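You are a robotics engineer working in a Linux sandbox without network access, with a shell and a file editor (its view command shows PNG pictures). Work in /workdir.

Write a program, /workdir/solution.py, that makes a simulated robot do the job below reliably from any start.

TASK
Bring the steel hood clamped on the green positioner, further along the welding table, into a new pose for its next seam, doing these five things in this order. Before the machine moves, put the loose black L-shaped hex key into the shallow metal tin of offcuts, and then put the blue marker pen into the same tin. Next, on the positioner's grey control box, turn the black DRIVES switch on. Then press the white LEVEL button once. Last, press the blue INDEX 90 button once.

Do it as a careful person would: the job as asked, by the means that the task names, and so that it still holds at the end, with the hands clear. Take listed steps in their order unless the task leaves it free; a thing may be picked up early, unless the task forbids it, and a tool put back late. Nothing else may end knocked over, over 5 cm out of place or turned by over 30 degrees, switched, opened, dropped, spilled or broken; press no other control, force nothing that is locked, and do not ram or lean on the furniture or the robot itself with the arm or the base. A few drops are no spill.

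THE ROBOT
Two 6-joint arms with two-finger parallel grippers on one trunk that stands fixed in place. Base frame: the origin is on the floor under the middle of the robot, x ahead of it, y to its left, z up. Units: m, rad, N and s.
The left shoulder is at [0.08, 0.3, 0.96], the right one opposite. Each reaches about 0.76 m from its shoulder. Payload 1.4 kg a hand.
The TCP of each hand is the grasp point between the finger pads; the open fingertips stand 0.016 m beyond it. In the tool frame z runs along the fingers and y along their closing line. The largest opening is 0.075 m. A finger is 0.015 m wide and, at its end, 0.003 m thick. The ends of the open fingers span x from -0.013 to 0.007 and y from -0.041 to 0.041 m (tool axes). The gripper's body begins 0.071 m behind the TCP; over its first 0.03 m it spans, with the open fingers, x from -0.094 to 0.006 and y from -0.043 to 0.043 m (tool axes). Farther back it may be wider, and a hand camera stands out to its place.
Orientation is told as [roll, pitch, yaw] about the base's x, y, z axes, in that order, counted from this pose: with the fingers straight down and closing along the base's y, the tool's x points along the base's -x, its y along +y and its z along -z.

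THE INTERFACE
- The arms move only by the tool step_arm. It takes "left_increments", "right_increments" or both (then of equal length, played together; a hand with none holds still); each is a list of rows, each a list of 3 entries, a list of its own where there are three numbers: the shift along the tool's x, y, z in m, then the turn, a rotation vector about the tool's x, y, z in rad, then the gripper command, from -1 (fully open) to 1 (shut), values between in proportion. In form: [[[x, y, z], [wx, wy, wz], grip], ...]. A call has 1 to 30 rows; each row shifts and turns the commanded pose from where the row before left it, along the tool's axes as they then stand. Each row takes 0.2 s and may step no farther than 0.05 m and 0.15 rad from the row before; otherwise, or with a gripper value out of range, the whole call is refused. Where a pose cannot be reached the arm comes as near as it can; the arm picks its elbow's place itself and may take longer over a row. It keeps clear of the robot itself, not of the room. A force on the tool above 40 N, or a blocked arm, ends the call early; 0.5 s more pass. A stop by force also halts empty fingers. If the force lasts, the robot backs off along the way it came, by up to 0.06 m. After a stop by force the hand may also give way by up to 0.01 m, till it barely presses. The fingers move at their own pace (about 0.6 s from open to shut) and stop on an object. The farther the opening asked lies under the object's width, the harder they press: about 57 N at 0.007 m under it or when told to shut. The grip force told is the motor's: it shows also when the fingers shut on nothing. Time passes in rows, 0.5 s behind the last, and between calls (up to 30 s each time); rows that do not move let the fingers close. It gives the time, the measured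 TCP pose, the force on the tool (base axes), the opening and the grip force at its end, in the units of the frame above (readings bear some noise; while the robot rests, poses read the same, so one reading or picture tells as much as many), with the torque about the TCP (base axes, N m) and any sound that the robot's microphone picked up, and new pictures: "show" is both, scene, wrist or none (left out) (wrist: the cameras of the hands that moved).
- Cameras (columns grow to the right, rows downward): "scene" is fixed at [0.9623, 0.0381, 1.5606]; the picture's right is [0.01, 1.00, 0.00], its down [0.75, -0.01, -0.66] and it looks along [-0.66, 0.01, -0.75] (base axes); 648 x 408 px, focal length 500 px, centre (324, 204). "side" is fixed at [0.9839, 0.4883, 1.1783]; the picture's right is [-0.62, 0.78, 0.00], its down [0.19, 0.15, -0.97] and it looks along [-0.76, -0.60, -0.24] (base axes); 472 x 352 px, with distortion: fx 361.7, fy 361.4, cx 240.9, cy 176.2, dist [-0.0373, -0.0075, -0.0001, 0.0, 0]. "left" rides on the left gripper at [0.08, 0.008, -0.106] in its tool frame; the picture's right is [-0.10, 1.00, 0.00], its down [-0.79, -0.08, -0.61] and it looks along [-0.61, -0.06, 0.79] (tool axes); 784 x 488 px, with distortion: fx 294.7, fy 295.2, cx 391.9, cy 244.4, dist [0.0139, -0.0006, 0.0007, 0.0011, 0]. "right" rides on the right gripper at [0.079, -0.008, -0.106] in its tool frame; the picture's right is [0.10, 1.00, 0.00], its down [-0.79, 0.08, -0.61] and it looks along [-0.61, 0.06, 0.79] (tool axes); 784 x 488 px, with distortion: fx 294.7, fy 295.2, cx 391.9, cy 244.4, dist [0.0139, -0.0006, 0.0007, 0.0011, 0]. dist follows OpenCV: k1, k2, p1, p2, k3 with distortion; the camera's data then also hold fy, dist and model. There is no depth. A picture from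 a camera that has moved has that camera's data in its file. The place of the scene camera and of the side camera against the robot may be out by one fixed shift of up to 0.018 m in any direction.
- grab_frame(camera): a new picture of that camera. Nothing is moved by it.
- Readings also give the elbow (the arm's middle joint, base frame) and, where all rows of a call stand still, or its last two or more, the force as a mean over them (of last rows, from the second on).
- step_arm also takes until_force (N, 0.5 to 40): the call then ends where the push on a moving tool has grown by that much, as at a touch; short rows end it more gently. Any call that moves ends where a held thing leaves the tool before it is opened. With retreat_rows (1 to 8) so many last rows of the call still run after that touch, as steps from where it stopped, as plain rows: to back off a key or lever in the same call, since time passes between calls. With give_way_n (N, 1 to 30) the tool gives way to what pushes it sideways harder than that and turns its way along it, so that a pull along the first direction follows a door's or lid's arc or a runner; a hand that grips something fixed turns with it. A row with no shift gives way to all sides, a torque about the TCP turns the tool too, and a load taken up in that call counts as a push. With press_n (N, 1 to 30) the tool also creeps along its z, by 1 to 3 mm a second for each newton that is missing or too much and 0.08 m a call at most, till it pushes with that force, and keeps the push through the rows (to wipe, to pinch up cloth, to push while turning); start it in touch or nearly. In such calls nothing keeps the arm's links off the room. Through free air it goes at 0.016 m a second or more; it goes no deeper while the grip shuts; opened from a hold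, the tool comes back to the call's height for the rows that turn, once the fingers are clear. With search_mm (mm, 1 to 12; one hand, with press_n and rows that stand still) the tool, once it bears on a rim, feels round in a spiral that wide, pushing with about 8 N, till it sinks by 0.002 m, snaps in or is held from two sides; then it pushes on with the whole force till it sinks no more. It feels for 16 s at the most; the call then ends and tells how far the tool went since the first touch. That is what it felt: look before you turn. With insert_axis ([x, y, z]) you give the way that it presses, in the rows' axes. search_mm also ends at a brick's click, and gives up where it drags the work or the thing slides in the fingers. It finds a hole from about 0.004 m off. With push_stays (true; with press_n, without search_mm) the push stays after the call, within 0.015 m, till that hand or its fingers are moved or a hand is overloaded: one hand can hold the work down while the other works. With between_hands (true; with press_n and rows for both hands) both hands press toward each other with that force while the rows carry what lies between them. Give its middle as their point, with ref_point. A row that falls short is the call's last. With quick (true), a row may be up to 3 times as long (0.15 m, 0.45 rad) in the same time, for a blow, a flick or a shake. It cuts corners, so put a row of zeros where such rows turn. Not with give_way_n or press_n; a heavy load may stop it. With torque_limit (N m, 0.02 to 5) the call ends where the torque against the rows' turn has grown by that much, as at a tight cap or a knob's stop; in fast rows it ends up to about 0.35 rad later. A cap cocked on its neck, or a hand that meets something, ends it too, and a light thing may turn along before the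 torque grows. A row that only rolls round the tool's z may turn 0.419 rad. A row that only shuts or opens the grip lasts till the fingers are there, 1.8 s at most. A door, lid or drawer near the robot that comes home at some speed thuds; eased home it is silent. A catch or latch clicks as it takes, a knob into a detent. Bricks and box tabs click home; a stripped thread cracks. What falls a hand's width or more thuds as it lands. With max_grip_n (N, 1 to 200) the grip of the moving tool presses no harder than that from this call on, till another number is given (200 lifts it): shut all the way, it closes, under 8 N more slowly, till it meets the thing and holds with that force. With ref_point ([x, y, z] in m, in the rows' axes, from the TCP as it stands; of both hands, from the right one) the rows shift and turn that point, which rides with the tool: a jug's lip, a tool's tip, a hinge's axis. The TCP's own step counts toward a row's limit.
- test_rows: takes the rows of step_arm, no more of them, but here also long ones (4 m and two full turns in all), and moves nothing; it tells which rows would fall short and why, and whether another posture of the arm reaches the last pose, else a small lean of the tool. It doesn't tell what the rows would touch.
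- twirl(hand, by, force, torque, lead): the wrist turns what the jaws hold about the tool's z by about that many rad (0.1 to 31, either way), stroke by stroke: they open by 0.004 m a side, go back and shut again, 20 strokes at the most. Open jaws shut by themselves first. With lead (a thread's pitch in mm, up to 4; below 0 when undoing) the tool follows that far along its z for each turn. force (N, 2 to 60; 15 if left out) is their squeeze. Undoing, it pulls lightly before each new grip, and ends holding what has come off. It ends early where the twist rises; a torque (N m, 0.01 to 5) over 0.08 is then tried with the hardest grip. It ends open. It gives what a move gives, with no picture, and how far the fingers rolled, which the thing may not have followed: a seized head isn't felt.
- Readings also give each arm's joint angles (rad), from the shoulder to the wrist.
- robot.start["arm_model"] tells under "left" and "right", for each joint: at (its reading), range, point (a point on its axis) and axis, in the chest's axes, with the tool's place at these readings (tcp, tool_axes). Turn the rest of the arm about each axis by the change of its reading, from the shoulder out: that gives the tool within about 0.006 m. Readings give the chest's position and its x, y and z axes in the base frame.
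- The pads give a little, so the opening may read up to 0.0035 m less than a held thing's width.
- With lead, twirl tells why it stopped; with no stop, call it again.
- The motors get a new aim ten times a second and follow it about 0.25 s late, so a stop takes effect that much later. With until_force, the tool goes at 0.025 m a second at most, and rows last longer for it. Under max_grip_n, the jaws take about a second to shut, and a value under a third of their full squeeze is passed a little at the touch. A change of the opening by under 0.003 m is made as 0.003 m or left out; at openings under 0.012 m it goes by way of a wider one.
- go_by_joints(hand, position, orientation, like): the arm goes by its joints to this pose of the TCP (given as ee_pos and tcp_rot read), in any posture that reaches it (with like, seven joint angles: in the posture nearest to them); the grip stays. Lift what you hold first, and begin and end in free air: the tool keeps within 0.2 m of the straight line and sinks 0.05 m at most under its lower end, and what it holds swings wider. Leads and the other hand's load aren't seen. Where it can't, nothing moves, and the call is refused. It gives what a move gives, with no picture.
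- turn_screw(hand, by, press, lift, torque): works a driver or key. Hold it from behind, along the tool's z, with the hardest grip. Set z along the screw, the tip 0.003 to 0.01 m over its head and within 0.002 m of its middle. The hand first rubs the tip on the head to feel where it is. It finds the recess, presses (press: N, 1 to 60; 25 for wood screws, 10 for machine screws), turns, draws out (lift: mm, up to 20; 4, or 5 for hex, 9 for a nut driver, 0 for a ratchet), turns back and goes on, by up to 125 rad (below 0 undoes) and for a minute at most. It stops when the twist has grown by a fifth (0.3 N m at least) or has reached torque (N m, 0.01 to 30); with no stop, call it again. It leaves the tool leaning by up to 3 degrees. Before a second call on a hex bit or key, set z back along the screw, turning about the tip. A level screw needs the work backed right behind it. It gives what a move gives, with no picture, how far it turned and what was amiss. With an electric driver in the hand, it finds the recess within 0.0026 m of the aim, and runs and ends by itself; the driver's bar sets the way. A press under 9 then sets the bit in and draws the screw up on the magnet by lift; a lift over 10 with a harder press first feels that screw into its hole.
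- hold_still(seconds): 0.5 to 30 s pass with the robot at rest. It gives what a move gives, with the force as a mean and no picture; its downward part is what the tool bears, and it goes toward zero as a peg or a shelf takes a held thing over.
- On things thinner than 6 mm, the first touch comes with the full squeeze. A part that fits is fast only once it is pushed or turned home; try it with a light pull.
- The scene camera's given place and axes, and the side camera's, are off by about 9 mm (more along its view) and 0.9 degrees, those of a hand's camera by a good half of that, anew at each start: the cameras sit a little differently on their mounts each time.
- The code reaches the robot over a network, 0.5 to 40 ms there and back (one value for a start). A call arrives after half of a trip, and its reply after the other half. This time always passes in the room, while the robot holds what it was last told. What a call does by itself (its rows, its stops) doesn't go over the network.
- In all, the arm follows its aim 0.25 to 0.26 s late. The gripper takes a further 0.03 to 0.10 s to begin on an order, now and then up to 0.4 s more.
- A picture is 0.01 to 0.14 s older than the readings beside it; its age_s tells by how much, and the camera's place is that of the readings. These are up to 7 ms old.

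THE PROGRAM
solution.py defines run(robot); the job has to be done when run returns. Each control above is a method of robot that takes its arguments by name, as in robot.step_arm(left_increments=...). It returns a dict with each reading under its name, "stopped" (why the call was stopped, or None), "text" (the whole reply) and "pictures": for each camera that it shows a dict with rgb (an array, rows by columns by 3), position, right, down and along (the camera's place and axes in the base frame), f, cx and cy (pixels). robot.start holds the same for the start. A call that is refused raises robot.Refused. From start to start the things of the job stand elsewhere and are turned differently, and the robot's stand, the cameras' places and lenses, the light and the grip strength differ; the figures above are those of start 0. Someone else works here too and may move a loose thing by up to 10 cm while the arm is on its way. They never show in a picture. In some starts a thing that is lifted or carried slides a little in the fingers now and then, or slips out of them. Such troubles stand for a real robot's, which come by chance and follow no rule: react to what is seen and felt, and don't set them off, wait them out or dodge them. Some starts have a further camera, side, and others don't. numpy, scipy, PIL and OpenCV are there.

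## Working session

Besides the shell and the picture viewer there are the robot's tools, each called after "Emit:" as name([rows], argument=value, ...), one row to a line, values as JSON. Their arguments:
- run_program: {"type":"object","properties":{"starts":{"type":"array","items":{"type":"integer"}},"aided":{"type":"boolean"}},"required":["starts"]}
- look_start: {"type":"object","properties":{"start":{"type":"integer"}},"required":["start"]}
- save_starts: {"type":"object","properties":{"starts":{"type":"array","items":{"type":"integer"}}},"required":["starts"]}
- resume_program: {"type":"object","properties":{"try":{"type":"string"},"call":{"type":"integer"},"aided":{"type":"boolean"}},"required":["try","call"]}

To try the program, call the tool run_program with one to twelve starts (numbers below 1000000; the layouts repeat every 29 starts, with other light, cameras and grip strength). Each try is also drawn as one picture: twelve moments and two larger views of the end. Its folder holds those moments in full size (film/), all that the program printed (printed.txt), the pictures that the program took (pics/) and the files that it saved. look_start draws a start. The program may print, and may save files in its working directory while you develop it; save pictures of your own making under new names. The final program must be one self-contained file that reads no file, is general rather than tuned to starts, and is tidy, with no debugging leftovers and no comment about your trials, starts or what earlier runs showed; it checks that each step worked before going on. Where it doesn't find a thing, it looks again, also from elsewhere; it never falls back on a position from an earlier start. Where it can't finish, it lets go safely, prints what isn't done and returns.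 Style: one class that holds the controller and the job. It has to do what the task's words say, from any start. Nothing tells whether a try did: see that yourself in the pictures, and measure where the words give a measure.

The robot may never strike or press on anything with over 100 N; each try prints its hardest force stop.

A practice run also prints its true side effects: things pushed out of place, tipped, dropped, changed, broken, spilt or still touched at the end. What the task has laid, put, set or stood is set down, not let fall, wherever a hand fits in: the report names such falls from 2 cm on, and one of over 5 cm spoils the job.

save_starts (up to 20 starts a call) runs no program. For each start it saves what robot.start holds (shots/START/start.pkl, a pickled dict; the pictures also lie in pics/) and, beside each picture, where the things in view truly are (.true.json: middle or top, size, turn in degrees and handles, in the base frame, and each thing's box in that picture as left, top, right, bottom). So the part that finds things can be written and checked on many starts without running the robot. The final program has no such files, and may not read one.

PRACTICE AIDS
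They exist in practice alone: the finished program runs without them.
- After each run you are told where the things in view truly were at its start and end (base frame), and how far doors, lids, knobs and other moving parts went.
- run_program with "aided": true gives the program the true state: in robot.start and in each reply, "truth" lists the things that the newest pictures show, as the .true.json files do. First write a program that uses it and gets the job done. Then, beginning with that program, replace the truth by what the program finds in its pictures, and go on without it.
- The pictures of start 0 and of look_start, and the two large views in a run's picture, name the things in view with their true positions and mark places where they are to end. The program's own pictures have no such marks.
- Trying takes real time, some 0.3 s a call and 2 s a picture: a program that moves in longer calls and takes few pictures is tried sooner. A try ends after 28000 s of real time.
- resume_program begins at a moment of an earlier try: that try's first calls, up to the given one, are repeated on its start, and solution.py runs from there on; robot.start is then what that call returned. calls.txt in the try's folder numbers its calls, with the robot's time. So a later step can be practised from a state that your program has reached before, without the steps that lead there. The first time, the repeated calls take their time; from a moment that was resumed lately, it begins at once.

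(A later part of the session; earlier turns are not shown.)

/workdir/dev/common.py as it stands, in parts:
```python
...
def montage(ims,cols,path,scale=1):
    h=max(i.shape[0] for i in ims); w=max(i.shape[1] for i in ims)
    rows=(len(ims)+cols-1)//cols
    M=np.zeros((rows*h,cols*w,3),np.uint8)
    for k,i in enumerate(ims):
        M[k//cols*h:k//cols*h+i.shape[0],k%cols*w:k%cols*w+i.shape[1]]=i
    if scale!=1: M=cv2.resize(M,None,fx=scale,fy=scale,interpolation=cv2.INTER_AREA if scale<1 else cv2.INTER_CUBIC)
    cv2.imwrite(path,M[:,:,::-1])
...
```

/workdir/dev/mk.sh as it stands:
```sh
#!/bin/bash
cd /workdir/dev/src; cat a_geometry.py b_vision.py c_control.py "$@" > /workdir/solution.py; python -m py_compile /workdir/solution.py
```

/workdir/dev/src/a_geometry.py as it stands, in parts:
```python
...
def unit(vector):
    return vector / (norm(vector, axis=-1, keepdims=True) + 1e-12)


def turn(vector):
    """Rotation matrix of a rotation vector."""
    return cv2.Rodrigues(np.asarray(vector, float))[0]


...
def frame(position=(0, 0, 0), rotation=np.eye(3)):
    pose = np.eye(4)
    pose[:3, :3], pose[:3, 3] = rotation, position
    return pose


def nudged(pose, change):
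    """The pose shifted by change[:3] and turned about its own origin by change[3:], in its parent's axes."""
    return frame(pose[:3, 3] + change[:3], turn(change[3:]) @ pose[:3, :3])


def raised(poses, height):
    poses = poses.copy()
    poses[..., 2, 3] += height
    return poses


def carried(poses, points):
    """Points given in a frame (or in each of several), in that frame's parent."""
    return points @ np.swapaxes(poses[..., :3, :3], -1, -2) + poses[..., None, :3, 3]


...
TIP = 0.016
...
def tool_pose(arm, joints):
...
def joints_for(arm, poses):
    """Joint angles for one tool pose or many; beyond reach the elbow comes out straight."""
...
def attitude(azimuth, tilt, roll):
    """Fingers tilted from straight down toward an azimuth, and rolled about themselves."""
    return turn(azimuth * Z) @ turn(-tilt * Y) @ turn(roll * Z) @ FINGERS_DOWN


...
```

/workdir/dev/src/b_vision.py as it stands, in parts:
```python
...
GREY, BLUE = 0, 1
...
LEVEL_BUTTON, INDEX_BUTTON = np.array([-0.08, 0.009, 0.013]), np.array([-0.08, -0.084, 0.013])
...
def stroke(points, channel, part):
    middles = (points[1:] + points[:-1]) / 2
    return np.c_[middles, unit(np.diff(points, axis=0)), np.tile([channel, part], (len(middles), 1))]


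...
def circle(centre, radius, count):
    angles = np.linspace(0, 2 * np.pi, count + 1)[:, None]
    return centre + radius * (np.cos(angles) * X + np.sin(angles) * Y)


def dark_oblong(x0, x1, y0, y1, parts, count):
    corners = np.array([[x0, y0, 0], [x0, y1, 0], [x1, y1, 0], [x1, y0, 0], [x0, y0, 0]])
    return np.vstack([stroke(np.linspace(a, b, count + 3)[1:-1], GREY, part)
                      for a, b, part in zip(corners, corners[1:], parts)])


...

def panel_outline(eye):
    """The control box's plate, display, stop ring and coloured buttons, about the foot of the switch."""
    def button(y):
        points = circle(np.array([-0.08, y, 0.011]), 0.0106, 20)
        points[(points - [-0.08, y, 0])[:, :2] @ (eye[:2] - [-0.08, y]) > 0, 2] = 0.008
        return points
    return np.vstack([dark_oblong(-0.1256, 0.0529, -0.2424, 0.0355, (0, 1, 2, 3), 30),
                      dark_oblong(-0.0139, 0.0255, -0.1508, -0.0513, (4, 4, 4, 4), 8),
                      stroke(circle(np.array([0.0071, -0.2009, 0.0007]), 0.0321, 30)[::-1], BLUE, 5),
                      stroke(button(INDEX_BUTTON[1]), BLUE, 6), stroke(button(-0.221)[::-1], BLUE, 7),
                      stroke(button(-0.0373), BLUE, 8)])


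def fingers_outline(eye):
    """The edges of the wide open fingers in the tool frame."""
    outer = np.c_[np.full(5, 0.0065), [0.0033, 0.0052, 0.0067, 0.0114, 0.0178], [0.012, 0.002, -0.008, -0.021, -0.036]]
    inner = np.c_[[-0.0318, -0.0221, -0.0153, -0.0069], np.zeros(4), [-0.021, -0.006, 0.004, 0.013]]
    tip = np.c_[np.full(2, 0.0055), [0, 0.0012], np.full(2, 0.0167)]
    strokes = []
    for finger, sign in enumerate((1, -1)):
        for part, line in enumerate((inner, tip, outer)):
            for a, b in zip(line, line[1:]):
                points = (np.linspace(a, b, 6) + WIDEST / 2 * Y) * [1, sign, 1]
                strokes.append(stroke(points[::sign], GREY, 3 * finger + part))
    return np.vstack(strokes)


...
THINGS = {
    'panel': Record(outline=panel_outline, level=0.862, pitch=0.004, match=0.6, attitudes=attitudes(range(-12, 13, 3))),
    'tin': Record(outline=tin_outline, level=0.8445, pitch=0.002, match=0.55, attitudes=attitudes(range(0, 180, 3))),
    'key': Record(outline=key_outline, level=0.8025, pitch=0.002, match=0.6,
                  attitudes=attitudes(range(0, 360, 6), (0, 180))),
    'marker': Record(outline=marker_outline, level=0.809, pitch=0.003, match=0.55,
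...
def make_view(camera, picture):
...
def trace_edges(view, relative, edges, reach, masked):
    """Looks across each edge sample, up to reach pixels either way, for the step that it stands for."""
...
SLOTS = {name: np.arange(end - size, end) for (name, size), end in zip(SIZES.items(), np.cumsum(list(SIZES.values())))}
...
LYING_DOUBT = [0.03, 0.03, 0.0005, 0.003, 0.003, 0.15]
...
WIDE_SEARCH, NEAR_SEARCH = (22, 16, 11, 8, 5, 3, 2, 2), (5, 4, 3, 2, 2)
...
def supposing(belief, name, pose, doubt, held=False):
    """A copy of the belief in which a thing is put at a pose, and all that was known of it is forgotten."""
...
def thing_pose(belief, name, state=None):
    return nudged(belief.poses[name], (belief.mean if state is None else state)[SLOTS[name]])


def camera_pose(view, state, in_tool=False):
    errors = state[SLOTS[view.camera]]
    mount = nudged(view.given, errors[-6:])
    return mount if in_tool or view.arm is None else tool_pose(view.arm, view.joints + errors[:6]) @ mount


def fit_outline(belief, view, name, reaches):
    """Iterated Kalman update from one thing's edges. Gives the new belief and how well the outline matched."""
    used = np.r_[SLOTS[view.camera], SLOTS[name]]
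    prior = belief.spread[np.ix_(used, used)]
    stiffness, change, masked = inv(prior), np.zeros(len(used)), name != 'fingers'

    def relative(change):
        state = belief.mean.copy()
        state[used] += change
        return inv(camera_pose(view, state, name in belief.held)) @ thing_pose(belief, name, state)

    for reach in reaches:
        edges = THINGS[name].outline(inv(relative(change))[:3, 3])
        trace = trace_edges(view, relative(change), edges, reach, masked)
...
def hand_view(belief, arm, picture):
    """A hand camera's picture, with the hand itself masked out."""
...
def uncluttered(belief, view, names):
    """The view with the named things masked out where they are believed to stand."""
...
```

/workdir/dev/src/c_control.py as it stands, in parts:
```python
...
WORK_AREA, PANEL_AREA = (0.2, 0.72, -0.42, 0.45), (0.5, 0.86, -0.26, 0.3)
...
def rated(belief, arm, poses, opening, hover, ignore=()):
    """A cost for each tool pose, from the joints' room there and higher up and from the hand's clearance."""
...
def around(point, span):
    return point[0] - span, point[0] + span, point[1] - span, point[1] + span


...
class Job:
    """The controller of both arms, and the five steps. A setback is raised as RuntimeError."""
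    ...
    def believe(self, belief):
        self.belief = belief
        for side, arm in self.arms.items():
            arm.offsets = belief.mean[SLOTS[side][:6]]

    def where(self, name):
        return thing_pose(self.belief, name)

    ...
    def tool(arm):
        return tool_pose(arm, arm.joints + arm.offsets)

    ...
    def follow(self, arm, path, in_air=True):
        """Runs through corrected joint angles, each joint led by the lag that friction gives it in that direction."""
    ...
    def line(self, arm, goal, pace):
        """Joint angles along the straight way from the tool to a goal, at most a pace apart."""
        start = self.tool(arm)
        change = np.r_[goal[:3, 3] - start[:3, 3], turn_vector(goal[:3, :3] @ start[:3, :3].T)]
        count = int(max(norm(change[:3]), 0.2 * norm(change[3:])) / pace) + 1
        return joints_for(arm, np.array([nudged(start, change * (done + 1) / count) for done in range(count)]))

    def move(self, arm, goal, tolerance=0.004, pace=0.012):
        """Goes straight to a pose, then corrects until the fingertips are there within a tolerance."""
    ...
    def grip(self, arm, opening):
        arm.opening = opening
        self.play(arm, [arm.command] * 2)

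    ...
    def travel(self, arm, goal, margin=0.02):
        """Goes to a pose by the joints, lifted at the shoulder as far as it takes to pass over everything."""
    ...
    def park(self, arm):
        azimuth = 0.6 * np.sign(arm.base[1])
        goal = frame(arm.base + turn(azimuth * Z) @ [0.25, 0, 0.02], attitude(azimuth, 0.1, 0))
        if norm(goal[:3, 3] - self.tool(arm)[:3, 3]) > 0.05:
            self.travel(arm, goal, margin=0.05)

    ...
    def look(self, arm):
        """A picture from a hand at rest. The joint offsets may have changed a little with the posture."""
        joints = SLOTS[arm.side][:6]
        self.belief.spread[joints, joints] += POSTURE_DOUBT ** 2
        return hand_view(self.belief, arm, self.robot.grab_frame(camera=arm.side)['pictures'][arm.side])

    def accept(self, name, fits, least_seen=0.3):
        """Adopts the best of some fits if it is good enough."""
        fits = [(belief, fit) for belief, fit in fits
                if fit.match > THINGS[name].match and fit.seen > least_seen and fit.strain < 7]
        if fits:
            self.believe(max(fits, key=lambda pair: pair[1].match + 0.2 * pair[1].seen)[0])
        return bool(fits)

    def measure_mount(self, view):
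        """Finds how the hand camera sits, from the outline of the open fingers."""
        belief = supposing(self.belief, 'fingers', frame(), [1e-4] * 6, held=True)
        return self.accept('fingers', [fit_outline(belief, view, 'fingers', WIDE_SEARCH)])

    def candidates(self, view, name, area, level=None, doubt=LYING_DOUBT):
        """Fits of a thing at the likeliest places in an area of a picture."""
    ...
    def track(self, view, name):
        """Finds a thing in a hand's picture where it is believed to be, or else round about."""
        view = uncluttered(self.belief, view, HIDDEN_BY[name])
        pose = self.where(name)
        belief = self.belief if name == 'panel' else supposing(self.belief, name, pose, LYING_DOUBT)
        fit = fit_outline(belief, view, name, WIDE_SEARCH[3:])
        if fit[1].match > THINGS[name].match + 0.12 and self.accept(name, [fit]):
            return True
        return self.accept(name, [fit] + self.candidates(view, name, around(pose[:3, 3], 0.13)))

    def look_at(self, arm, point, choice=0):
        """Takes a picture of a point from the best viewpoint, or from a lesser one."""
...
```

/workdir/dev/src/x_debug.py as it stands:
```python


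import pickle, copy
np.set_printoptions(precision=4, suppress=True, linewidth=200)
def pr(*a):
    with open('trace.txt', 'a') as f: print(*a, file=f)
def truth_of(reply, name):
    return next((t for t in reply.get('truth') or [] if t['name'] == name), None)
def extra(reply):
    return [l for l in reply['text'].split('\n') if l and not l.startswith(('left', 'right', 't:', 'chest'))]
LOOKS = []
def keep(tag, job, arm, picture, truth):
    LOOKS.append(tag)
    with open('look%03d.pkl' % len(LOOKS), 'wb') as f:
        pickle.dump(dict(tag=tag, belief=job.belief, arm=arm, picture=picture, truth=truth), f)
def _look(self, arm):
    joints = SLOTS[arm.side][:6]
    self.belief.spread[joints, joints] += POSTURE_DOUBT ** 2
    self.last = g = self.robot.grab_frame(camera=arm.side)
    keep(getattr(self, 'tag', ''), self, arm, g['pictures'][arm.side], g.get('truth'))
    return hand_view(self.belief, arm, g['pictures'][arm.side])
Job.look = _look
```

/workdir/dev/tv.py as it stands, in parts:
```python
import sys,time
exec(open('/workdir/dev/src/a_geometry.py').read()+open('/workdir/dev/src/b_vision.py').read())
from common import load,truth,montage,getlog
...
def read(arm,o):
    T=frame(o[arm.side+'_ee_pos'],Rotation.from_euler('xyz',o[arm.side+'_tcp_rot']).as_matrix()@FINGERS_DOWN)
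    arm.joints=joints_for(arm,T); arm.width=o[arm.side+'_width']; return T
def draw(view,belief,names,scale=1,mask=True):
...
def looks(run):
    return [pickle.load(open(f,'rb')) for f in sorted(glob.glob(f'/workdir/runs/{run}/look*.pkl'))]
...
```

```bash
cd /workdir/dev; cat > t9.py <<'E'
from tv import *
import tv
L=looks('009_start0')
def outline(h,z0,zb,r=0.0106,disc=0.0165):
  def f(eye):
    def dome(y):
        centre,scale=np.array([-0.08,y,z0]),np.array([r,r,h])
        sight=unit((eye-centre)/scale); across=unit(np.cross(Z,sight)+1e-6*X)
        angles=np.linspace(0,2*np.pi,21)[:,None]
        pts=centre+scale*(np.cos(angles)*across+np.sin(angles)*np.cross(sight,across))
        low=pts[:,2]<zb
        pts[low]=np.c_[(centre+r*unit((pts[low]-centre)*[1,1,0]))[:,:2],np.full(low.sum(),zb)]
        return pts
    a=np.arctan2(eye[1],eye[0])+np.linspace(1.1,-1.1,13)[:,None]
    return np.vstack([dark_oblong(-0.1256, 0.0529, -0.2424, 0.0355, (0, 1, 2, 3), 30),
                      dark_oblong(-0.0139, 0.0255, -0.1508, -0.0513, (4, 4, 4, 4), 8),
                      stroke(circle(np.array([0.0071, -0.2009, 0.0007]), 0.0321, 30)[::-1], BLUE, 5),
                      stroke(dome(INDEX_BUTTON[1]), BLUE, 6), stroke(dome(-0.221)[::-1], BLUE, 7),
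                      stroke(disc*(np.cos(a)*X+np.sin(a)*Y),GREY,8)])
  return f
ims=[]
for par in [(0.004,0.009,0.008),(0.005,0.009,0.008),(0.004,0.010,0.008),(0.005,0.008,0.008)]:
    THINGS['panel'].outline=outline(*par); print(par); M=[];S=[]
    for i,l in enumerate(L):
        v=hand_view(l['belief'],l['arm'],l['picture'])
        b2,f=max((fit_outline(l['belief'],v,'panel',WIDE_SEARCH[k:]) for k in (0,3)),key=lambda p:p[1].match)
        rel=inv(camera_pose(v,b2.mean))@thing_pose(b2,'panel'); E=THINGS['panel'].outline(inv(rel)[:3,3]); t=trace_edges(v,rel,E,4,True)
        M.append(f.match); S.append([np.median(t.shift[(E[:,7]==p)&t.found]) if ((E[:,7]==p)&t.found).sum()>3 else np.nan for p in (6,7,8)])
        if par==(0.004,0.009,0.008) and i in(3,8,9,13):
            im=draw(v,b2,['panel'],1,False); ims.append(im)
    print(np.round(M,2)); print(np.round(S,1).T)
montage(ims,2,'m0.png',1)
E
python t9.py
```

```text
(0.004, 0.009, 0.008)
[0.74 0.72 0.77 0.66 0.72 0.62 0.7  0.64 0.7  0.42 0.76 0.81 0.62 0.71 0.75]
[[-0.8 -0.5 -0.5  0.   0.2  nan -0.2 -0.7 -0.1  1.8  nan  nan -1.1 -1.1 -1. ]
 [ nan  nan  nan  nan  nan  nan -1.4  0.9  nan  nan  nan  nan  nan  nan  nan]
 [-1.6  0.2  0.2  0.6  0.3  0.1  0.3 -1.8 -1.1 -1.8  0.3 -0.  -2.4 -1.1 -0.3]]
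(0.005, 0.009, 0.008)
[0.74 0.74 0.79 0.7  0.72 0.65 0.59 0.67 0.75 0.42 0.76 0.81 0.66 0.73 0.76]
[[-0.8 -0.3 -0.3  0.2  0.6  nan -0.2 -0.5 -0.1  nan  nan  nan -1.  -0.9 -1. ]
 [ nan  nan  nan  nan  nan  nan -2.2  0.9  nan  nan  nan  nan  nan  nan  nan]
 [-1.6  0.2  0.1  0.4 -0.1  0.   0.2 -1.8 -1.3 -2.   0.3 -0.  -2.4 -0.2 -0.3]]
(0.004, 0.01, 0.008)
[0.72 0.76 0.84 0.75 0.85 0.66 0.73 0.68 0.72 0.6  0.76 0.81 0.65 0.77 0.77]
[[-0.9 -0.5 -0.6 -0.   0.   0.2 -0.4 -0.7 -0.1  0.2  nan  nan -1.  -0.5 -0.9]
 [ nan  nan  nan  nan  nan  nan -1.5  1.   nan  nan  nan  nan  nan  nan  nan]
 [-1.6  0.1 -0.   0.7  0.3 -0.   0.2 -1.8 -1.8 -1.8  0.3 -0.  -2.4 -2.1 -0.5]]
(0.005, 0.008, 0.008)
[0.74 0.73 0.63 0.53 0.71 0.67 0.61 0.64 0.6  0.48 0.76 0.81 0.58 0.68 0.7 ]
[[-0.9 -0.6 -1.2 -0.3  0.3 -0.5 -0.7 -0.9 -0.2  nan  nan  nan -1.5 -1.6 -1.3]
 [ nan  nan  nan  nan  nan  nan -1.5  0.8  nan  nan  nan  nan  nan  nan  nan]
 [-1.6  0.3  0.1  0.6  0.6  0.2  0.3 -1.6 -0.9 -1.7  0.3 -0.  -2.4 -2.1 -0.3]]
```

View /workdir/dev/m0.png

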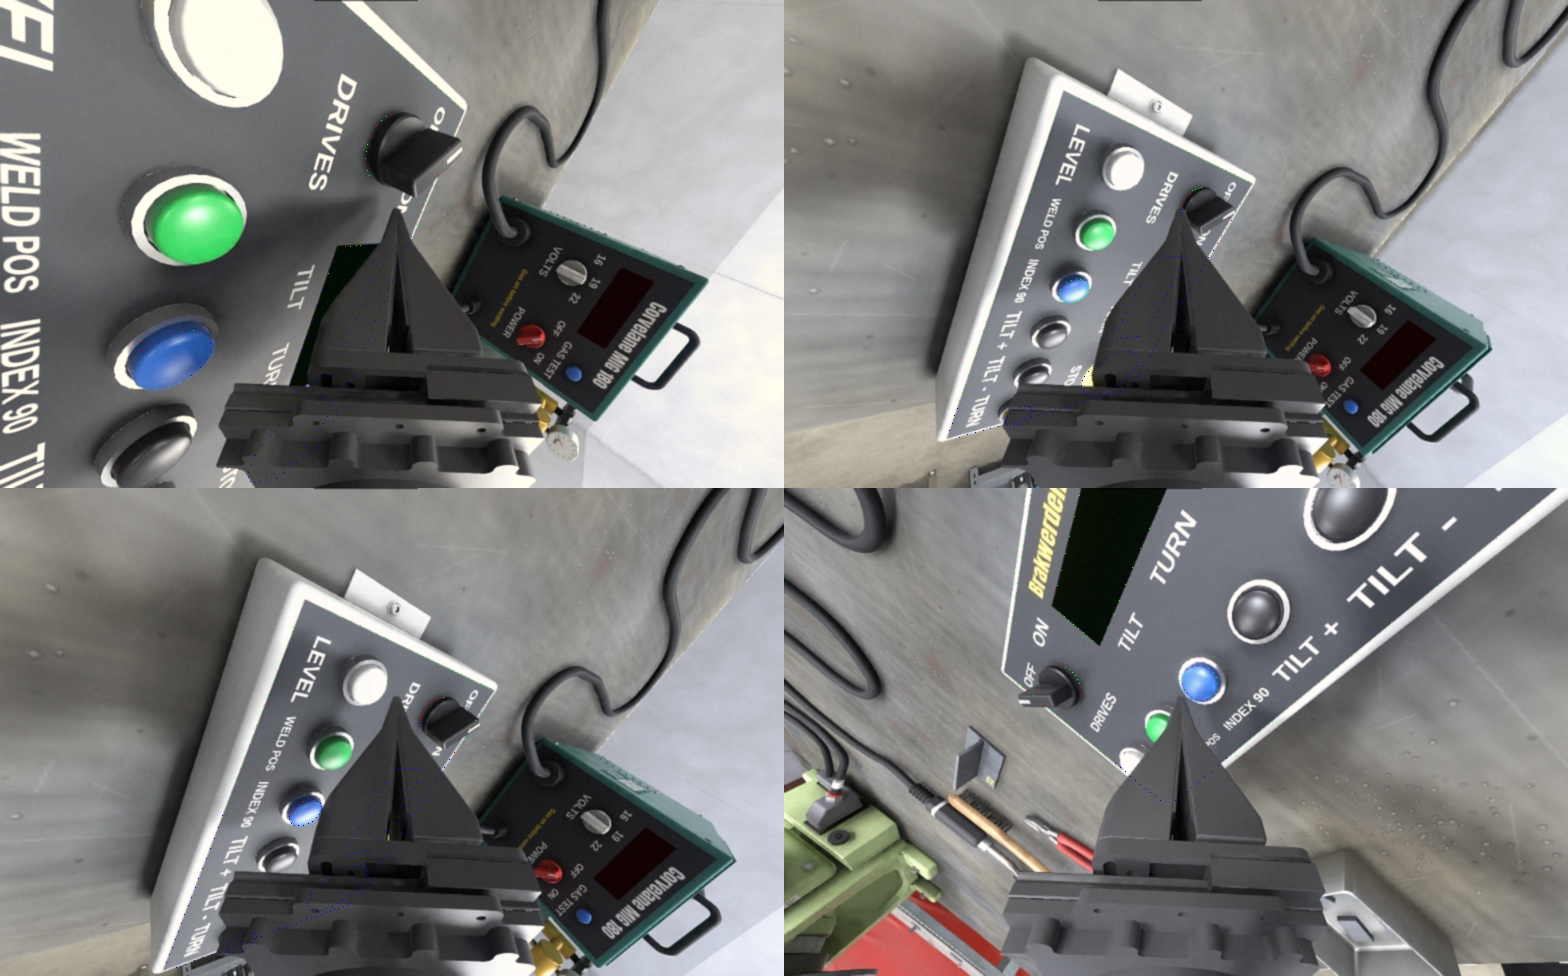

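```bash
cd /workdir/dev; python - <<'E'
import re
s=open('src/b_vision.py').read()
a=s.index('def panel_outline'); b=s.index('def fingers_outline')
s=s[:a]+'''def dome(eye, y):
    """The outline of a button: a flat ellipsoid whose near side is cut off by its collar."""
    centre, radii = np.array([LEVEL_BUTTON[0], y, 0.0102]), np.array([0.0109, 0.0109, 0.004])
    sight = unit((eye - centre) / radii)
    across = unit(np.cross(Z, sight) + 1e-6 * X)
    points = centre + radii * (circle(0, 1, 20) @ [across, np.cross(sight, across), sight])
    sunk = points[:, 2] < 0.008
    points[sunk] = centre * [1, 1, 0] + radii * unit((points[sunk] - centre) * [1, 1, 0]) + 0.008 * Z
    return points


def panel_outline(eye):
    """The control box's plate, display, stop ring and blue and yellow buttons, about the foot of the switch."""
    return np.vstack([dark_oblong(-0.1256, 0.0529, -0.2424, 0.0355, (0, 1, 2, 3), 40),
                      dark_oblong(-0.0139, 0.0255, -0.1508, -0.0513, (4, 4, 4, 4), 8),
                      stroke(circle(np.array([0.0071, -0.2009, 0.0007]), 0.0321, 30)[::-1], BLUE, 5),
                      stroke(dome(eye, INDEX_BUTTON[1]), BLUE, 6), stroke(dome(eye, -0.221)[::-1], BLUE, 7)])


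'''+s[b:]
open('src/b_vision.py','w').write(s)
E
cat > t9.py <<'E'
from tv import *
L=looks('009_start0'); rng=np.random.default_rng(0)
for i,l in enumerate(L):
    v=hand_view(l['belief'],l['arm'],l['picture'])
    b2,f=max((fit_outline(l['belief'],v,'panel',WIDE_SEARCH[k:]) for k in (0,3)),key=lambda p:p[1].match)
    rel=inv(camera_pose(v,b2.mean))@thing_pose(b2,'panel'); E=THINGS['panel'].outline(inv(rel)[:3,3]); t=trace_edges(v,rel,E,3,True); g=t.found&(abs(t.shift)<1.1)
    tip=lambda b: carried(inv(thing_pose(b,'panel'))@tool_pose(l['arm'],l['arm'].joints+b.mean[SLOTS[v.camera][:6]]),np.array([[0,0,TIP]]))[0]
    T=[];F=[]
    for k in range(30):
        b=supposing(l['belief'],'panel',nudged(thing_pose(b2,'panel'),np.r_[rng.normal(0,.007,2),0,0,0,rng.normal(0,.02)]),LYING_DOUBT)
        b3,f3=fit_outline(b,v,'panel',WIDE_SEARCH[k%2*3:]); (T if norm(tip(b3)-tip(b2))<0.002 else F).append(f3.match)
    print(l['tag'],'seen %.2f match %.2f'%(f.seen,f.match),' '.join('%d/%d'%(g[E[:,7]==p].sum(),t.seen[E[:,7]==p].sum()) for p in range(8)),'| true',len(T),np.round(min(T or [0]),2),'false',np.round(sorted(F)[-3:],2))
E
python t9.py
```

```text
 seen 0.52 match 0.93 36/36 39/40 18/18 0/0 21/21 0/0 16/20 0/0 | true 19 0.93 false [0.32 0.34 0.34]
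hover seen 0.34 match 0.98 0/0 26/26 17/17 0/0 23/23 0/0 19/20 2/2 | true 16 0.2 false [0.29 0.35 0.36]
low seen 0.25 match 0.94 0/0 23/23 8/9 0/0 14/14 0/0 19/20 0/0 | true 17 0.92 false [0.29 0.3  0.32]
start seen 0.20 match 0.90 0/0 23/23 7/10 0/0 5/5 0/0 15/15 0/0 | true 17 0.87 false [0.32 0.38 0.39]
near seen 0.19 match 0.89 0/0 25/25 7/10 0/0 2/2 0/0 12/12 0/0 | true 21 0.6 false [0.   0.27 0.31]
relaxed seen 0.18 match 0.79 3/3 30/30 4/10 0/0 0/0 0/0 4/4 0/0 | true 13 0.47 false [0.67 0.67 0.67]
up seen 0.38 match 0.76 0/0 27/27 19/19 0/2 26/26 0/0 19/20 2/6 | true 23 0.68 false [0.26 0.26 0.31]
up seen 0.52 match 0.93 32/32 6/7 26/26 5/6 26/26 0/0 19/20 19/20 | true 24 0.89 false [0.15 0.21 0.3 ]
bhover seen 0.40 match 0.95 35/35 40/40 9/10 0/0 0/0 0/0 19/20 0/0 | true 21 0.94 false [0.31 0.33 0.45]
blow seen 0.27 match 0.73 18/18 40/40 8/10 0/0 0/0 0/0 1/4 0/0 | true 23 0.73 false [0.39 0.4  0.4 ]
bnear seen 0.25 match 0.89 16/16 40/40 6/9 0/0 0/0 0/0 0/0 0/0 | true 21 0.86 false [0.3  0.46 0.5 ]
bup seen 0.24 match 0.89 15/15 40/40 6/9 0/0 0/0 0/0 0/0 0/0 | true 21 0.88 false [0.44 0.47 0.47]
bhover seen 0.44 match 0.92 27/27 26/27 20/20 0/0 22/22 0/0 16/20 0/0 | true 24 0.5 false [0.17 0.18 0.18]
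blow seen 0.42 match 0.87 23/23 23/27 20/20 0/0 22/22 0/0 14/18 0/0 | true 22 0.87 false [0.19 0.19 0.2 ]
bnear seen 0.38 match 0.86 21/21 21/25 20/20 0/0 22/22 0/0 9/12 0/0 | true 25 0.86 false [0.14 0.18 0.19]
```

```bash
cd /workdir/dev/src; python - <<'E'
s=open('b_vision.py').read()
s=s.replace('''def fit_outline(belief, view, name, reaches):
    """Iterated Kalman update from one thing's edges. Gives the new belief and how well the outline matched."""
    used = np.r_[SLOTS[view.camera], SLOTS[name]]
    prior = belief.spread[np.ix_(used, used)]
    stiffness, change, masked = inv(prior), np.zeros(len(used)), name != 'fingers'
''','''def fit_outline(belief, view, name, reaches, seed=(0, 0, 0)):
    """Iterated Kalman update from a thing's edges, first sought with the thing shifted by a seed.

    Gives the new belief and how well the outline matched.
    """
    used = np.r_[SLOTS[view.camera], SLOTS[name]]
    prior = belief.spread[np.ix_(used, used)]
    stiffness, change, masked = inv(prior), np.r_[np.zeros(len(used) - 6), seed, 0, 0, 0], name != 'fingers'
''')
open('b_vision.py','w').write(s)
s=open('c_control.py').read()
s=s.replace('''        fit = fit_outline(belief, view, name, WIDE_SEARCH[3:])
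        if fit[1].match > THINGS[name].match + 0.12 and self.accept(name, [fit]):
            return True
        return self.accept(name, [fit] + self.candidates(view, name, around(pose[:3, 3], 0.13)))
''','''        fits = []
        for seed in [np.zeros(3), *circle(0, 0.006, 5)[1:], *circle(0, 0.013, 9)[1:]]:
            fits.append(fit_outline(belief, view, name, WIDE_SEARCH[2:], seed))
            if fits[-1][1].match > THINGS[name].match + 0.15 and self.accept(name, fits, 0.15):
                return True
        return self.accept(name, fits + self.candidates(view, name, around(pose[:3, 3], 0.13)), 0.15)
''')
open('c_control.py','w').write(s)
E
cat > e_knob3.py <<'E'
def run(robot):
    j = Job(robot)
    for side, arm in j.arms.items():
        j.measure_mount(hand_view(j.belief, arm, robot.start['pictures'][side]))
    view = make_view('scene', robot.start['pictures']['scene'])
    j.accept('panel', j.candidates(view, 'panel', PANEL_AREA))
    j.accept('tin', j.candidates(uncluttered(j.belief, view, ['panel']), 'tin', WORK_AREA))
    for arm in j.arms.values(): j.park(arm)
    corner = np.array([0.0065, 0, TIP])
    def pose(R, p, tip=corner): return frame(carried(j.where('panel'), np.array([p]))[0] - R @ tip, R)
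    opts = list(product(np.radians(range(10, 41, 5)), np.radians(range(0, 66, 3)), np.radians((-100, -90, -80))))
    best = []
    for arm in j.arms.values():
        poses = np.array([pose(attitude(*o), (-0.004, -0.01, 0.013)) for o in opts])
        c = rated(j.belief, arm, poses, 0, 0.03, ['switch']) + np.array([t + 0.5 * abs(a - 0.5) + 0.5 * abs(r + 1.57) for a, t, r in opts])
        pr(arm.side, np.degrees(opts[c.argmin()]), c.min()); best.append((c.min(), arm.side, poses[c.argmin(), :3, :3]))
    _, side, RK = min(best, key=lambda b: b[:2]); arm = j.arms[side]
    view = j.look_at(arm, carried(j.where('panel'), np.array([[-0.04, -0.08, 0]]))[0]); pr(j.track(view, 'panel'), j.where('panel')[:3, 3])
    j.grip(arm, 0)
    tip = lambda c=corner: carried(inv(j.where('panel')) @ j.tool(arm), c[None])[0]
    def report(tag, c=corner, adopt=True, origin=0):
        j.tag = tag; before = copy.deepcopy(j.belief); v = j.look(arm); t0 = tip(c)
        ok = j.track(v, 'panel')
        pr(tag, 't %.1f' % j.reply['t'], 'tip', ((t0 - origin) * 1e3).round(1), ok, ((tip(c) - origin) * 1e3).round(1), j.reply[arm.side + '_wrist_force'], [(truth_of(j.last, n) or {}).get('now') for n in ('drives switch', 'LEVEL button', 'INDEX 90 button')], extra(j.reply))
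        if not adopt: j.believe(before)
    bearing = lambda p: np.arctan2(*(p - arm.base)[1::-1])
    def knob():
        R = RK
        start = np.array([0.006, -0.022, 0.014])
        j.travel(arm, pose(R, start + 0.06 * Z)); report('hover')
        j.move(arm, pose(R, start + 0.025 * Z), 0.002); report('low')
        j.move(arm, pose(R, start), 0.0015, 0.005); report('start')
        wind = 0
        path = np.c_[np.array([(2, -15), (-1, -9), (-3, -6.5), (-5, -6.2), (-7, -5.8), (-9, -5.3), (-11, -4), (-12, -1), (-11.5, 3), (-10, 5.5), (-8.5, 7.5), (-6, 10)]) / 1e3, np.full(12, 0.014)]
        for p in path:
            goal = pose(R, p)
            for _ in range(3):
                j.follow(arm, [joints_for(arm, goal) + wind * np.eye(6)[0]], in_air=False)
                lag = bearing(carried(goal, corner[None])[0]) - bearing(carried(j.tool(arm), corner[None])[0])
                report('%s wind %.0f lag %.1f' % ((p[:2] * 1e3).round(1), wind * 1e3, lag * 1e3), adopt=False)
                wind = np.clip(wind + min(2.5 * lag, 0.015), 0, 0.07)
                if lag < 0.003 or wind >= 0.07: break
        back = nudged(j.tool(arm), np.r_[-0.005, -0.005, 0, 0, 0, 0])
        j.follow(arm, [joints_for(arm, back)], in_air=False); report('relaxed', adopt=False)
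        j.follow(arm, j.line(arm, raised(back, 0.05), 0.01), in_air=False); report('up')
        robot.grab_frame(camera='scene')
    def press(button, kinds):
        az = bearing(j.where('panel')[:3, 3]); c0 = np.array([0, 0, TIP]); out = turn(az * Z) @ X
        opts = list(product(az + np.radians((-15, 0, 15)), np.radians(range(0, 62, 3)), np.radians(range(-110, 111, 10))))
        poses = np.array([pose(attitude(*o), button + 0.002 * Z, c0) for o in opts])
        c = rated(j.belief, arm, poses, 0, 0.03, ['buttons']) + np.array([2 * t + 0.5 * abs(a - az) + 0.1 * abs(r - 1.57) for a, t, r in opts])
        R = poses[c.argmin(), :3, :3]; pr(arm.side, np.degrees(opts[c.argmin()]), c.min())
        corners = np.array([[x, y, TIP] for x in (-0.006, 0.0065) for y in (-0.003, 0.003)]); h = corners @ R[2]
        w = np.exp(-(h - h.min()) / 0.001); c0 = w @ corners / w.sum()
        aim = button - 0.002 * out
        j.travel(arm, pose(R, aim + 0.05 * Z, c0)); report('bhover', c0, origin=button)
        for kind in kinds:
            j.move(arm, pose(R, aim + 0.018 * Z, c0), 0.002); report('blow', c0, origin=button)
            j.move(arm, pose(R, aim + 0.004 * Z, c0), 0.0015, 0.005); report('bnear', c0, origin=button)
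            goal = pose(R, aim - 0.004 * Z, c0)
            if kind == 'j2': path = [joints_for(arm, goal) + k * 0.02 * np.eye(6)[1] for k in range(3)]
            else: path = [joints_for(arm, nudged(goal, np.r_[-k * 0.012 * (Z + kind * out), 0, 0, 0])) for k in range(3)]
            j.follow(arm, path, in_air=False); report('   PRESS %s' % kind, c0, False, button)
            j.follow(arm, j.line(arm, raised(goal, 0.03), 0.02), in_air=False); report('bup', c0, origin=button)
    press(LEVEL_BUTTON, (0.4, 0.2, 'j2')); press(INDEX_BUTTON, (0.4, 0.2, 'j2'))
    knob()
    for b in (LEVEL_BUTTON, INDEX_BUTTON):
        press(b, (0.25,))
        for k in range(8):
            j.read(robot.hold_still(seconds=1)); pr(j.reply['t'], extra(j.reply)); robot.grab_frame(camera=arm.side)
    j.park(arm); robot.grab_frame(camera='scene')
E
../mk.sh x_debug.py e_knob3.py
```

```text
(no output)
```

Emit:
run_program(starts=[0], aided=true)

```text
start 0: the program ran to its end; ended at 155 s after 185 calls; force stops 0; side effects: none; picture: runs/011_start0/film.png
truly, at the start (base frame, m): hex key middle [0.342, -0.185, 0.802], turned -116.0 degrees; offcut tin middle [0.333, 0.056, 0.822], turned -3.0 degrees; marker pen middle [0.439, 0.252, 0.809], turned -3.0 degrees; drives switch middle [0.676, 0.014, 0.875], turned to 0.0 degrees (shut 0.0, open 90.0); LEVEL button middle [0.596, 0.023, 0.871], slid to -0.0 (shut 0.0, open 0.004); INDEX 90 button middle [0.596, -0.07, 0.871], slid to -0.0 (shut 0.0, open 0.004); TURN button middle [0.596, -0.207, 0.871], slid to -0.0 (shut 0.0, open 0.004); pliers middle [0.602, 0.383, 0.808], turned 12.0 degrees; steel offcut middle [0.36, 0.078, 0.807], turned 21.0 degrees; TILT - button middle [0.596, -0.163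, 0.871], slid to -0.0 (shut 0.0, open 0.004); steel offcut middle [0.305, 0.076, 0.807], turned -12.0 degrees; TILT + button middle [0.596, -0.116, 0.871], slid to -0.0 (shut 0.0, open 0.004); steel offcut middle [0.361, 0.036, 0.807], turned -23.0 degrees; steel offcut middle [0.306, 0.034, 0.807], turned -10.0 degrees; red emergency stop button middle [0.687, -0.192, 0.893], slid to 0.0 (shut 0.0, open 0.008); WELD POS button middle [0.596, -0.023, 0.871], slid to -0.0 (shut 0.0, open 0.004)
truly, at the end (base frame, m): hex key middle [0.342, -0.185, 0.802], turned -116.0 degrees; offcut tin middle [0.333, 0.056, 0.822], turned -3.0 degrees; marker pen middle [0.439, 0.252, 0.809], turned -3.0 degrees; drives switch middle [0.676, 0.014, 0.875], turned to 0.5 degrees (shut 0.0, open 90.0); LEVEL button middle [0.596, 0.023, 0.871], slid to -0.0 (shut 0.0, open 0.004); INDEX 90 button middle [0.596, -0.07, 0.871], slid to -0.0 (shut 0.0, open 0.004); pliers middle [0.602, 0.383, 0.808], turned 12.0 degrees; steel offcut middle [0.305, 0.076, 0.807], turned -12.0 degrees; steel offcut middle [0.36, 0.078, 0.807], turned 21.0 degrees; TURN button middle [0.596, -0.207, 0.871], slid to -0.0 (shut 0.0, open 0.004); steel offcut middle [0.306, 0.034, 0.807], turned -10.0 degrees; steel offcut middle [0.361, 0.036, 0.807], turned -23.0 degrees; TILT - button middle [0.596, -0.163, 0.871], slid to -0.0 (shut 0.0, open 0.004)
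truly, parts that move: drives switch turns from 0 (shut) to 90 (open) degrees: 0 at the start, 0 to 11.4 on the way, 0.5 at the end; LEVEL button slides from 0 (shut) to 4 (open) mm: -0 at the start, -0 to 4 on the way, -0 at the end; INDEX 90 button slides from 0 (shut) to 4 (open) mm: -0 at the start, -0 to 4 on the way, -0 at the end; TURN button slides from 0 (shut) to 4 (open) mm: -0 at the start, -0 to -0 on the way, -0 at the end; TILT - button slides from 0 (shut) to 4 (open) mm: -0 at the start, -0 to -0 on the way, -0 at the end; TILT + button slides from 0 (shut) to 4 (open) mm: -0 at the start, -0 to -0 on the way, -0 at the end; red emergency stop button slides from 0 (shut) to 8 (open) mm: 0 at the start, 0 to 0 on the way, 0 at the end; WELD POS button slides from 0 (shut) to 4 (open) mm: -0 at the start, -0 to -0 on the way, -0 at the end
```

```bash
cd /workdir; cat runs/011*/trace.txt | grep -v '^[0-9.]* \[\]' | grep -v -e '^blow' -e '^bup.*\[\]$' | cut -c1-170
```

```text
left [  10.    0. -100.] inf
right [ 25.  48. -90.] 1.586312577003794
True [0.6781 0.0163 0.8619]
right [ 27.0874  33.     100.    ] 1.7821355757736632
bhover t 21.8 tip [-3.  -2.5 43.7] True [-4.7 -2.3 41.6] [-11.7, -7.5, -2.9] [0.0, -0.0, -0.0] []
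bnear t 27.8 tip [-2.  -0.9  3.5] True [-2.5  0.4  3.8] [-6.5, -4.9, -0.3] [0.0, -0.0, -0.0] []
   PRESS 0.4 t 29.0 tip [-1.3  1.9 -3.5] True [-0.9  0.9 -3.3] [5.7, 3.5, 4.5] [0.0, 0.0036, -0.0] ['heard: click']
bnear t 32.7 tip [-1.3 -1.3  4.4] True [-1.1 -1.8  4. ] [4.7, 3.5, 1.4] [0.0, -0.0, -0.0] []
   PRESS 0.2 t 33.9 tip [ 0.8  1.2 -3.4] True [ 1.5 -0.2 -3.1] [-0.9, -0.6, 3.1] [0.0, 0.0033, -0.0] ['heard: click']
bnear t 38.4 tip [-1.9 -0.5  2.9] True [-1.9 -0.7  2.6] [5.6, 5.2, 1.5] [0.0, -0.0, -0.0] []
   PRESS j2 t 39.6 tip [ 2.   0.5 -5. ] True [ 1.7  1.1 -3.8] [-5.4, -3.3, 4.9] [0.0, 0.004, -0.0] ['heard: click']
right [27.2366 27.     90.    ] 1.4577369423203979
bhover t 42.6 tip [-2.6 -2.1 50.2] True [-2.6 -1.2 52.1] [3.2, 2.4, 0.1] [0.0, -0.0, -0.0] []
bnear t 49.6 tip [-1.8 -1.1  3.7] True [-1.7 -1.8  3.2] [2.8, 1.4, 0.9] [0.0, -0.0, -0.0] []
   PRESS 0.4 t 50.8 tip [-1.4  0.6 -4. ] True [-0.9 -1.1 -3.9] [8.2, 4.3, 4.6] [0.0, -0.0, 0.004] ['heard: click']
bnear t 57.1 tip [-1.6 -1.9  5. ] True [-2.2 -1.8  4.5] [4.7, 3.1, 1.2] [0.0, -0.0, -0.0] []
   PRESS 0.2 t 58.3 tip [ 0.   0.9 -4.8] True [ 0.7 -0.4 -3.6] [2.5, 1.7, 4.8] [0.0, -0.0, 0.0038] ['heard: click']
bnear t 62.6 tip [-2.  -1.1  4.6] True [-2.  -1.5  4.9] [-5.9, -3.3, 0.0] [0.0, -0.0, -0.0] []
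   PRESS j2 t 63.9 tip [ 0.7  0.2 -4.9] True [ 0.7  0.3 -3.9] [-3.3, -0.8, 6.8] [0.0, -0.0, 0.004] ['heard: click']
hover t 72.1 tip [  6.2 -18.5  83.3] True [  6.2 -16.2  85. ] [-13.3, -5.2, -1.6] [0.0, -0.0, -0.0] []
low t 74.4 tip [  7.1 -21.   40.2] True [  6.1 -20.1  38. ] [-1.8, -0.7, -2.3] [0.0, -0.0, -0.0] []
start t 78.4 tip [  6.  -21.3  13.8] True [  7.1 -23.8  14.7] [-1.1, -1.8, 1.3] [0.0, -0.0, -0.0] []
[  2. -15.] wind 0 lag 3.9 t 79.2 tip [  1.2 -18.4   6.7] True [  1.5 -19.6   5. ] [12.3, 5.2, -1.8] [0.0, -0.0, -0.0] []
[  2. -15.] wind 10 lag -0.7 t 80.0 tip [ -0.1 -15.5   6.1] True [  0.6 -17.2   5.4] [-0.7, -0.7, 0.3] [0.0, -0.0, -0.0] []
[-1. -9.] wind 8 lag 8.1 t 80.8 tip [ -0.4 -14.9   7. ] True [  0.6 -17.2   5.2] [12.2, 2.9, -0.2] [0.0, -0.0, -0.0] []
[-1. -9.] wind 23 lag 7.1 t 81.7 tip [ -0.2 -14.1   7. ] True [  0.8 -17.1   4.8] [9.9, 0.4, -0.7] [-0.0, -0.0, -0.0] []
[-1. -9.] wind 38 lag 5.8 t 82.5 tip [ -0.5 -13.3   6.2] True [  1.1 -17.2   4.5] [1.4, -3.6, -1.2] [-0.0, -0.0, -0.0] []
[-3.  -6.5] wind 53 lag 8.6 t 83.3 tip [ -1.  -12.2   6. ] True [  1.1 -16.9   4.5] [-7.2, -8.7, -1.9] [0.8, -0.0, -0.0] []
[-3.  -6.5] wind 68 lag 7.7 t 84.1 tip [ -0.9 -11.4   6.2] True [  1.3 -17.    4.4] [5.8, -5.7, 0.5] [-0.0, -0.0, -0.0] []
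[-5.  -6.2] wind 70 lag 9.2 t 85.0 tip [ -1.1 -11.4   6.4] False [ -1.1 -11.4   6.4] [11.5, -2.9, -1.0] [0.2, -0.0, -0.0] []
[-7.  -5.8] wind 70 lag 11.0 t 86.2 tip [ -1.2 -11.4   6.2] True [  1.1 -17.1   4.6] [9.9, -3.0, -0.8] [0.6, -0.0, -0.0] []
[-9.  -5.3] wind 70 lag 12.8 t 87.5 tip [ -1.4 -11.3   6.6] True [  0.9 -17.    4.8] [11.3, -2.2, -0.4] [1.0, -0.0, -0.0] []
[-11.  -4.] wind 70 lag 15.6 t 88.6 tip [ -1.6 -11.2   6.7] False [ -1.6 -11.2   6.7] [10.9, -2.0, -1.6] [1.6, -0.0, -0.0] []
[-12.  -1.] wind 70 lag 19.7 t 89.8 tip [ -1.7 -10.9   6.6] True [  0.8 -17.    4.8] [7.7, -4.9, -1.0] [1.4, -0.0, -0.0] []
[-11.5   3. ] wind 70 lag 23.7 t 90.7 tip [ -3.6 -11.2   7. ] True [ -1.4 -17.2   5.1] [11.6, -1.9, -1.6] [8.2, -0.0, -0.0] []
[-10.    5.5] wind 70 lag 24.5 t 91.9 tip [ -4.8 -10.8   5.9] True [ -2.1 -17.3   4.9] [-8.1, -12.4, 0.5] [11.4, -0.0, -0.0] []
[-8.5  7.5] wind 70 lag 26.0 t 93.1 tip [ -4.8 -10.8   5.9] True [ -2.  -17.2   4.8] [-7.2, -10.6, 0.2] [11.4, -0.0, -0.0] []
[-6. 10.] wind 70 lag 29.4 t 93.9 tip [ -1.1 -10.4   5.7] True [  1.7 -16.7   4.7] [-9.2, -13.8, 1.1] [-0.0, -0.0, -0.0] ['heard: click']
relaxed t 94.9 tip [ -1.5 -16.7   2.9] True [ -1.2 -17.4   2.5] [-3.5, -1.5, -1.6] [0.5, -0.0, -0.0] []
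up t 97.2 tip [ -2.7 -18.2  51.6] True [ -3.3 -16.3  50.2] [13.0, 6.0, -1.5] [0.5, -0.0, -0.0] []
right [27.465 36.    90.   ] 1.8008252826098219
bhover t 103.6 tip [-2.5 -1.3 51.3] True [-1.3 -2.7 52.8] [-11.5, -8.2, -3.4] [0.5, -0.0, -0.0] []
bnear t 109.7 tip [-2.7 -1.4  3.6] True [-3.1 -1.1  3.9] [-4.8, -3.3, -2.9] [0.5, -0.0, -0.0] []
   PRESS 0.25 t 111.0 tip [ 1.2 -0.1 -3.5] True [ 0.6  1.5 -2.8] [8.8, 7.4, 2.2] [0.5, 0.0031, -0.0] ['heard: click']
right [27.4669 24.     90.    ] 1.4246151997305427
bhover t 126.3 tip [-1.5 -0.5 56. ] True [-1.3 -0.5 55.6] [5.3, 3.6, 0.0] [0.5, -0.0, -0.0] []
bnear t 130.6 tip [-1.2 -0.2  5.9] True [-0.9 -0.7  5.7] [7.0, 2.8, 0.6] [0.5, -0.0, -0.0] []
   PRESS 0.25 t 131.8 tip [-0.9 -1.3 -5. ] True [-0.8 -1.1 -3.9] [4.7, 3.8, 4.8] [0.5, -0.0, 0.004] ['heard: click']
```

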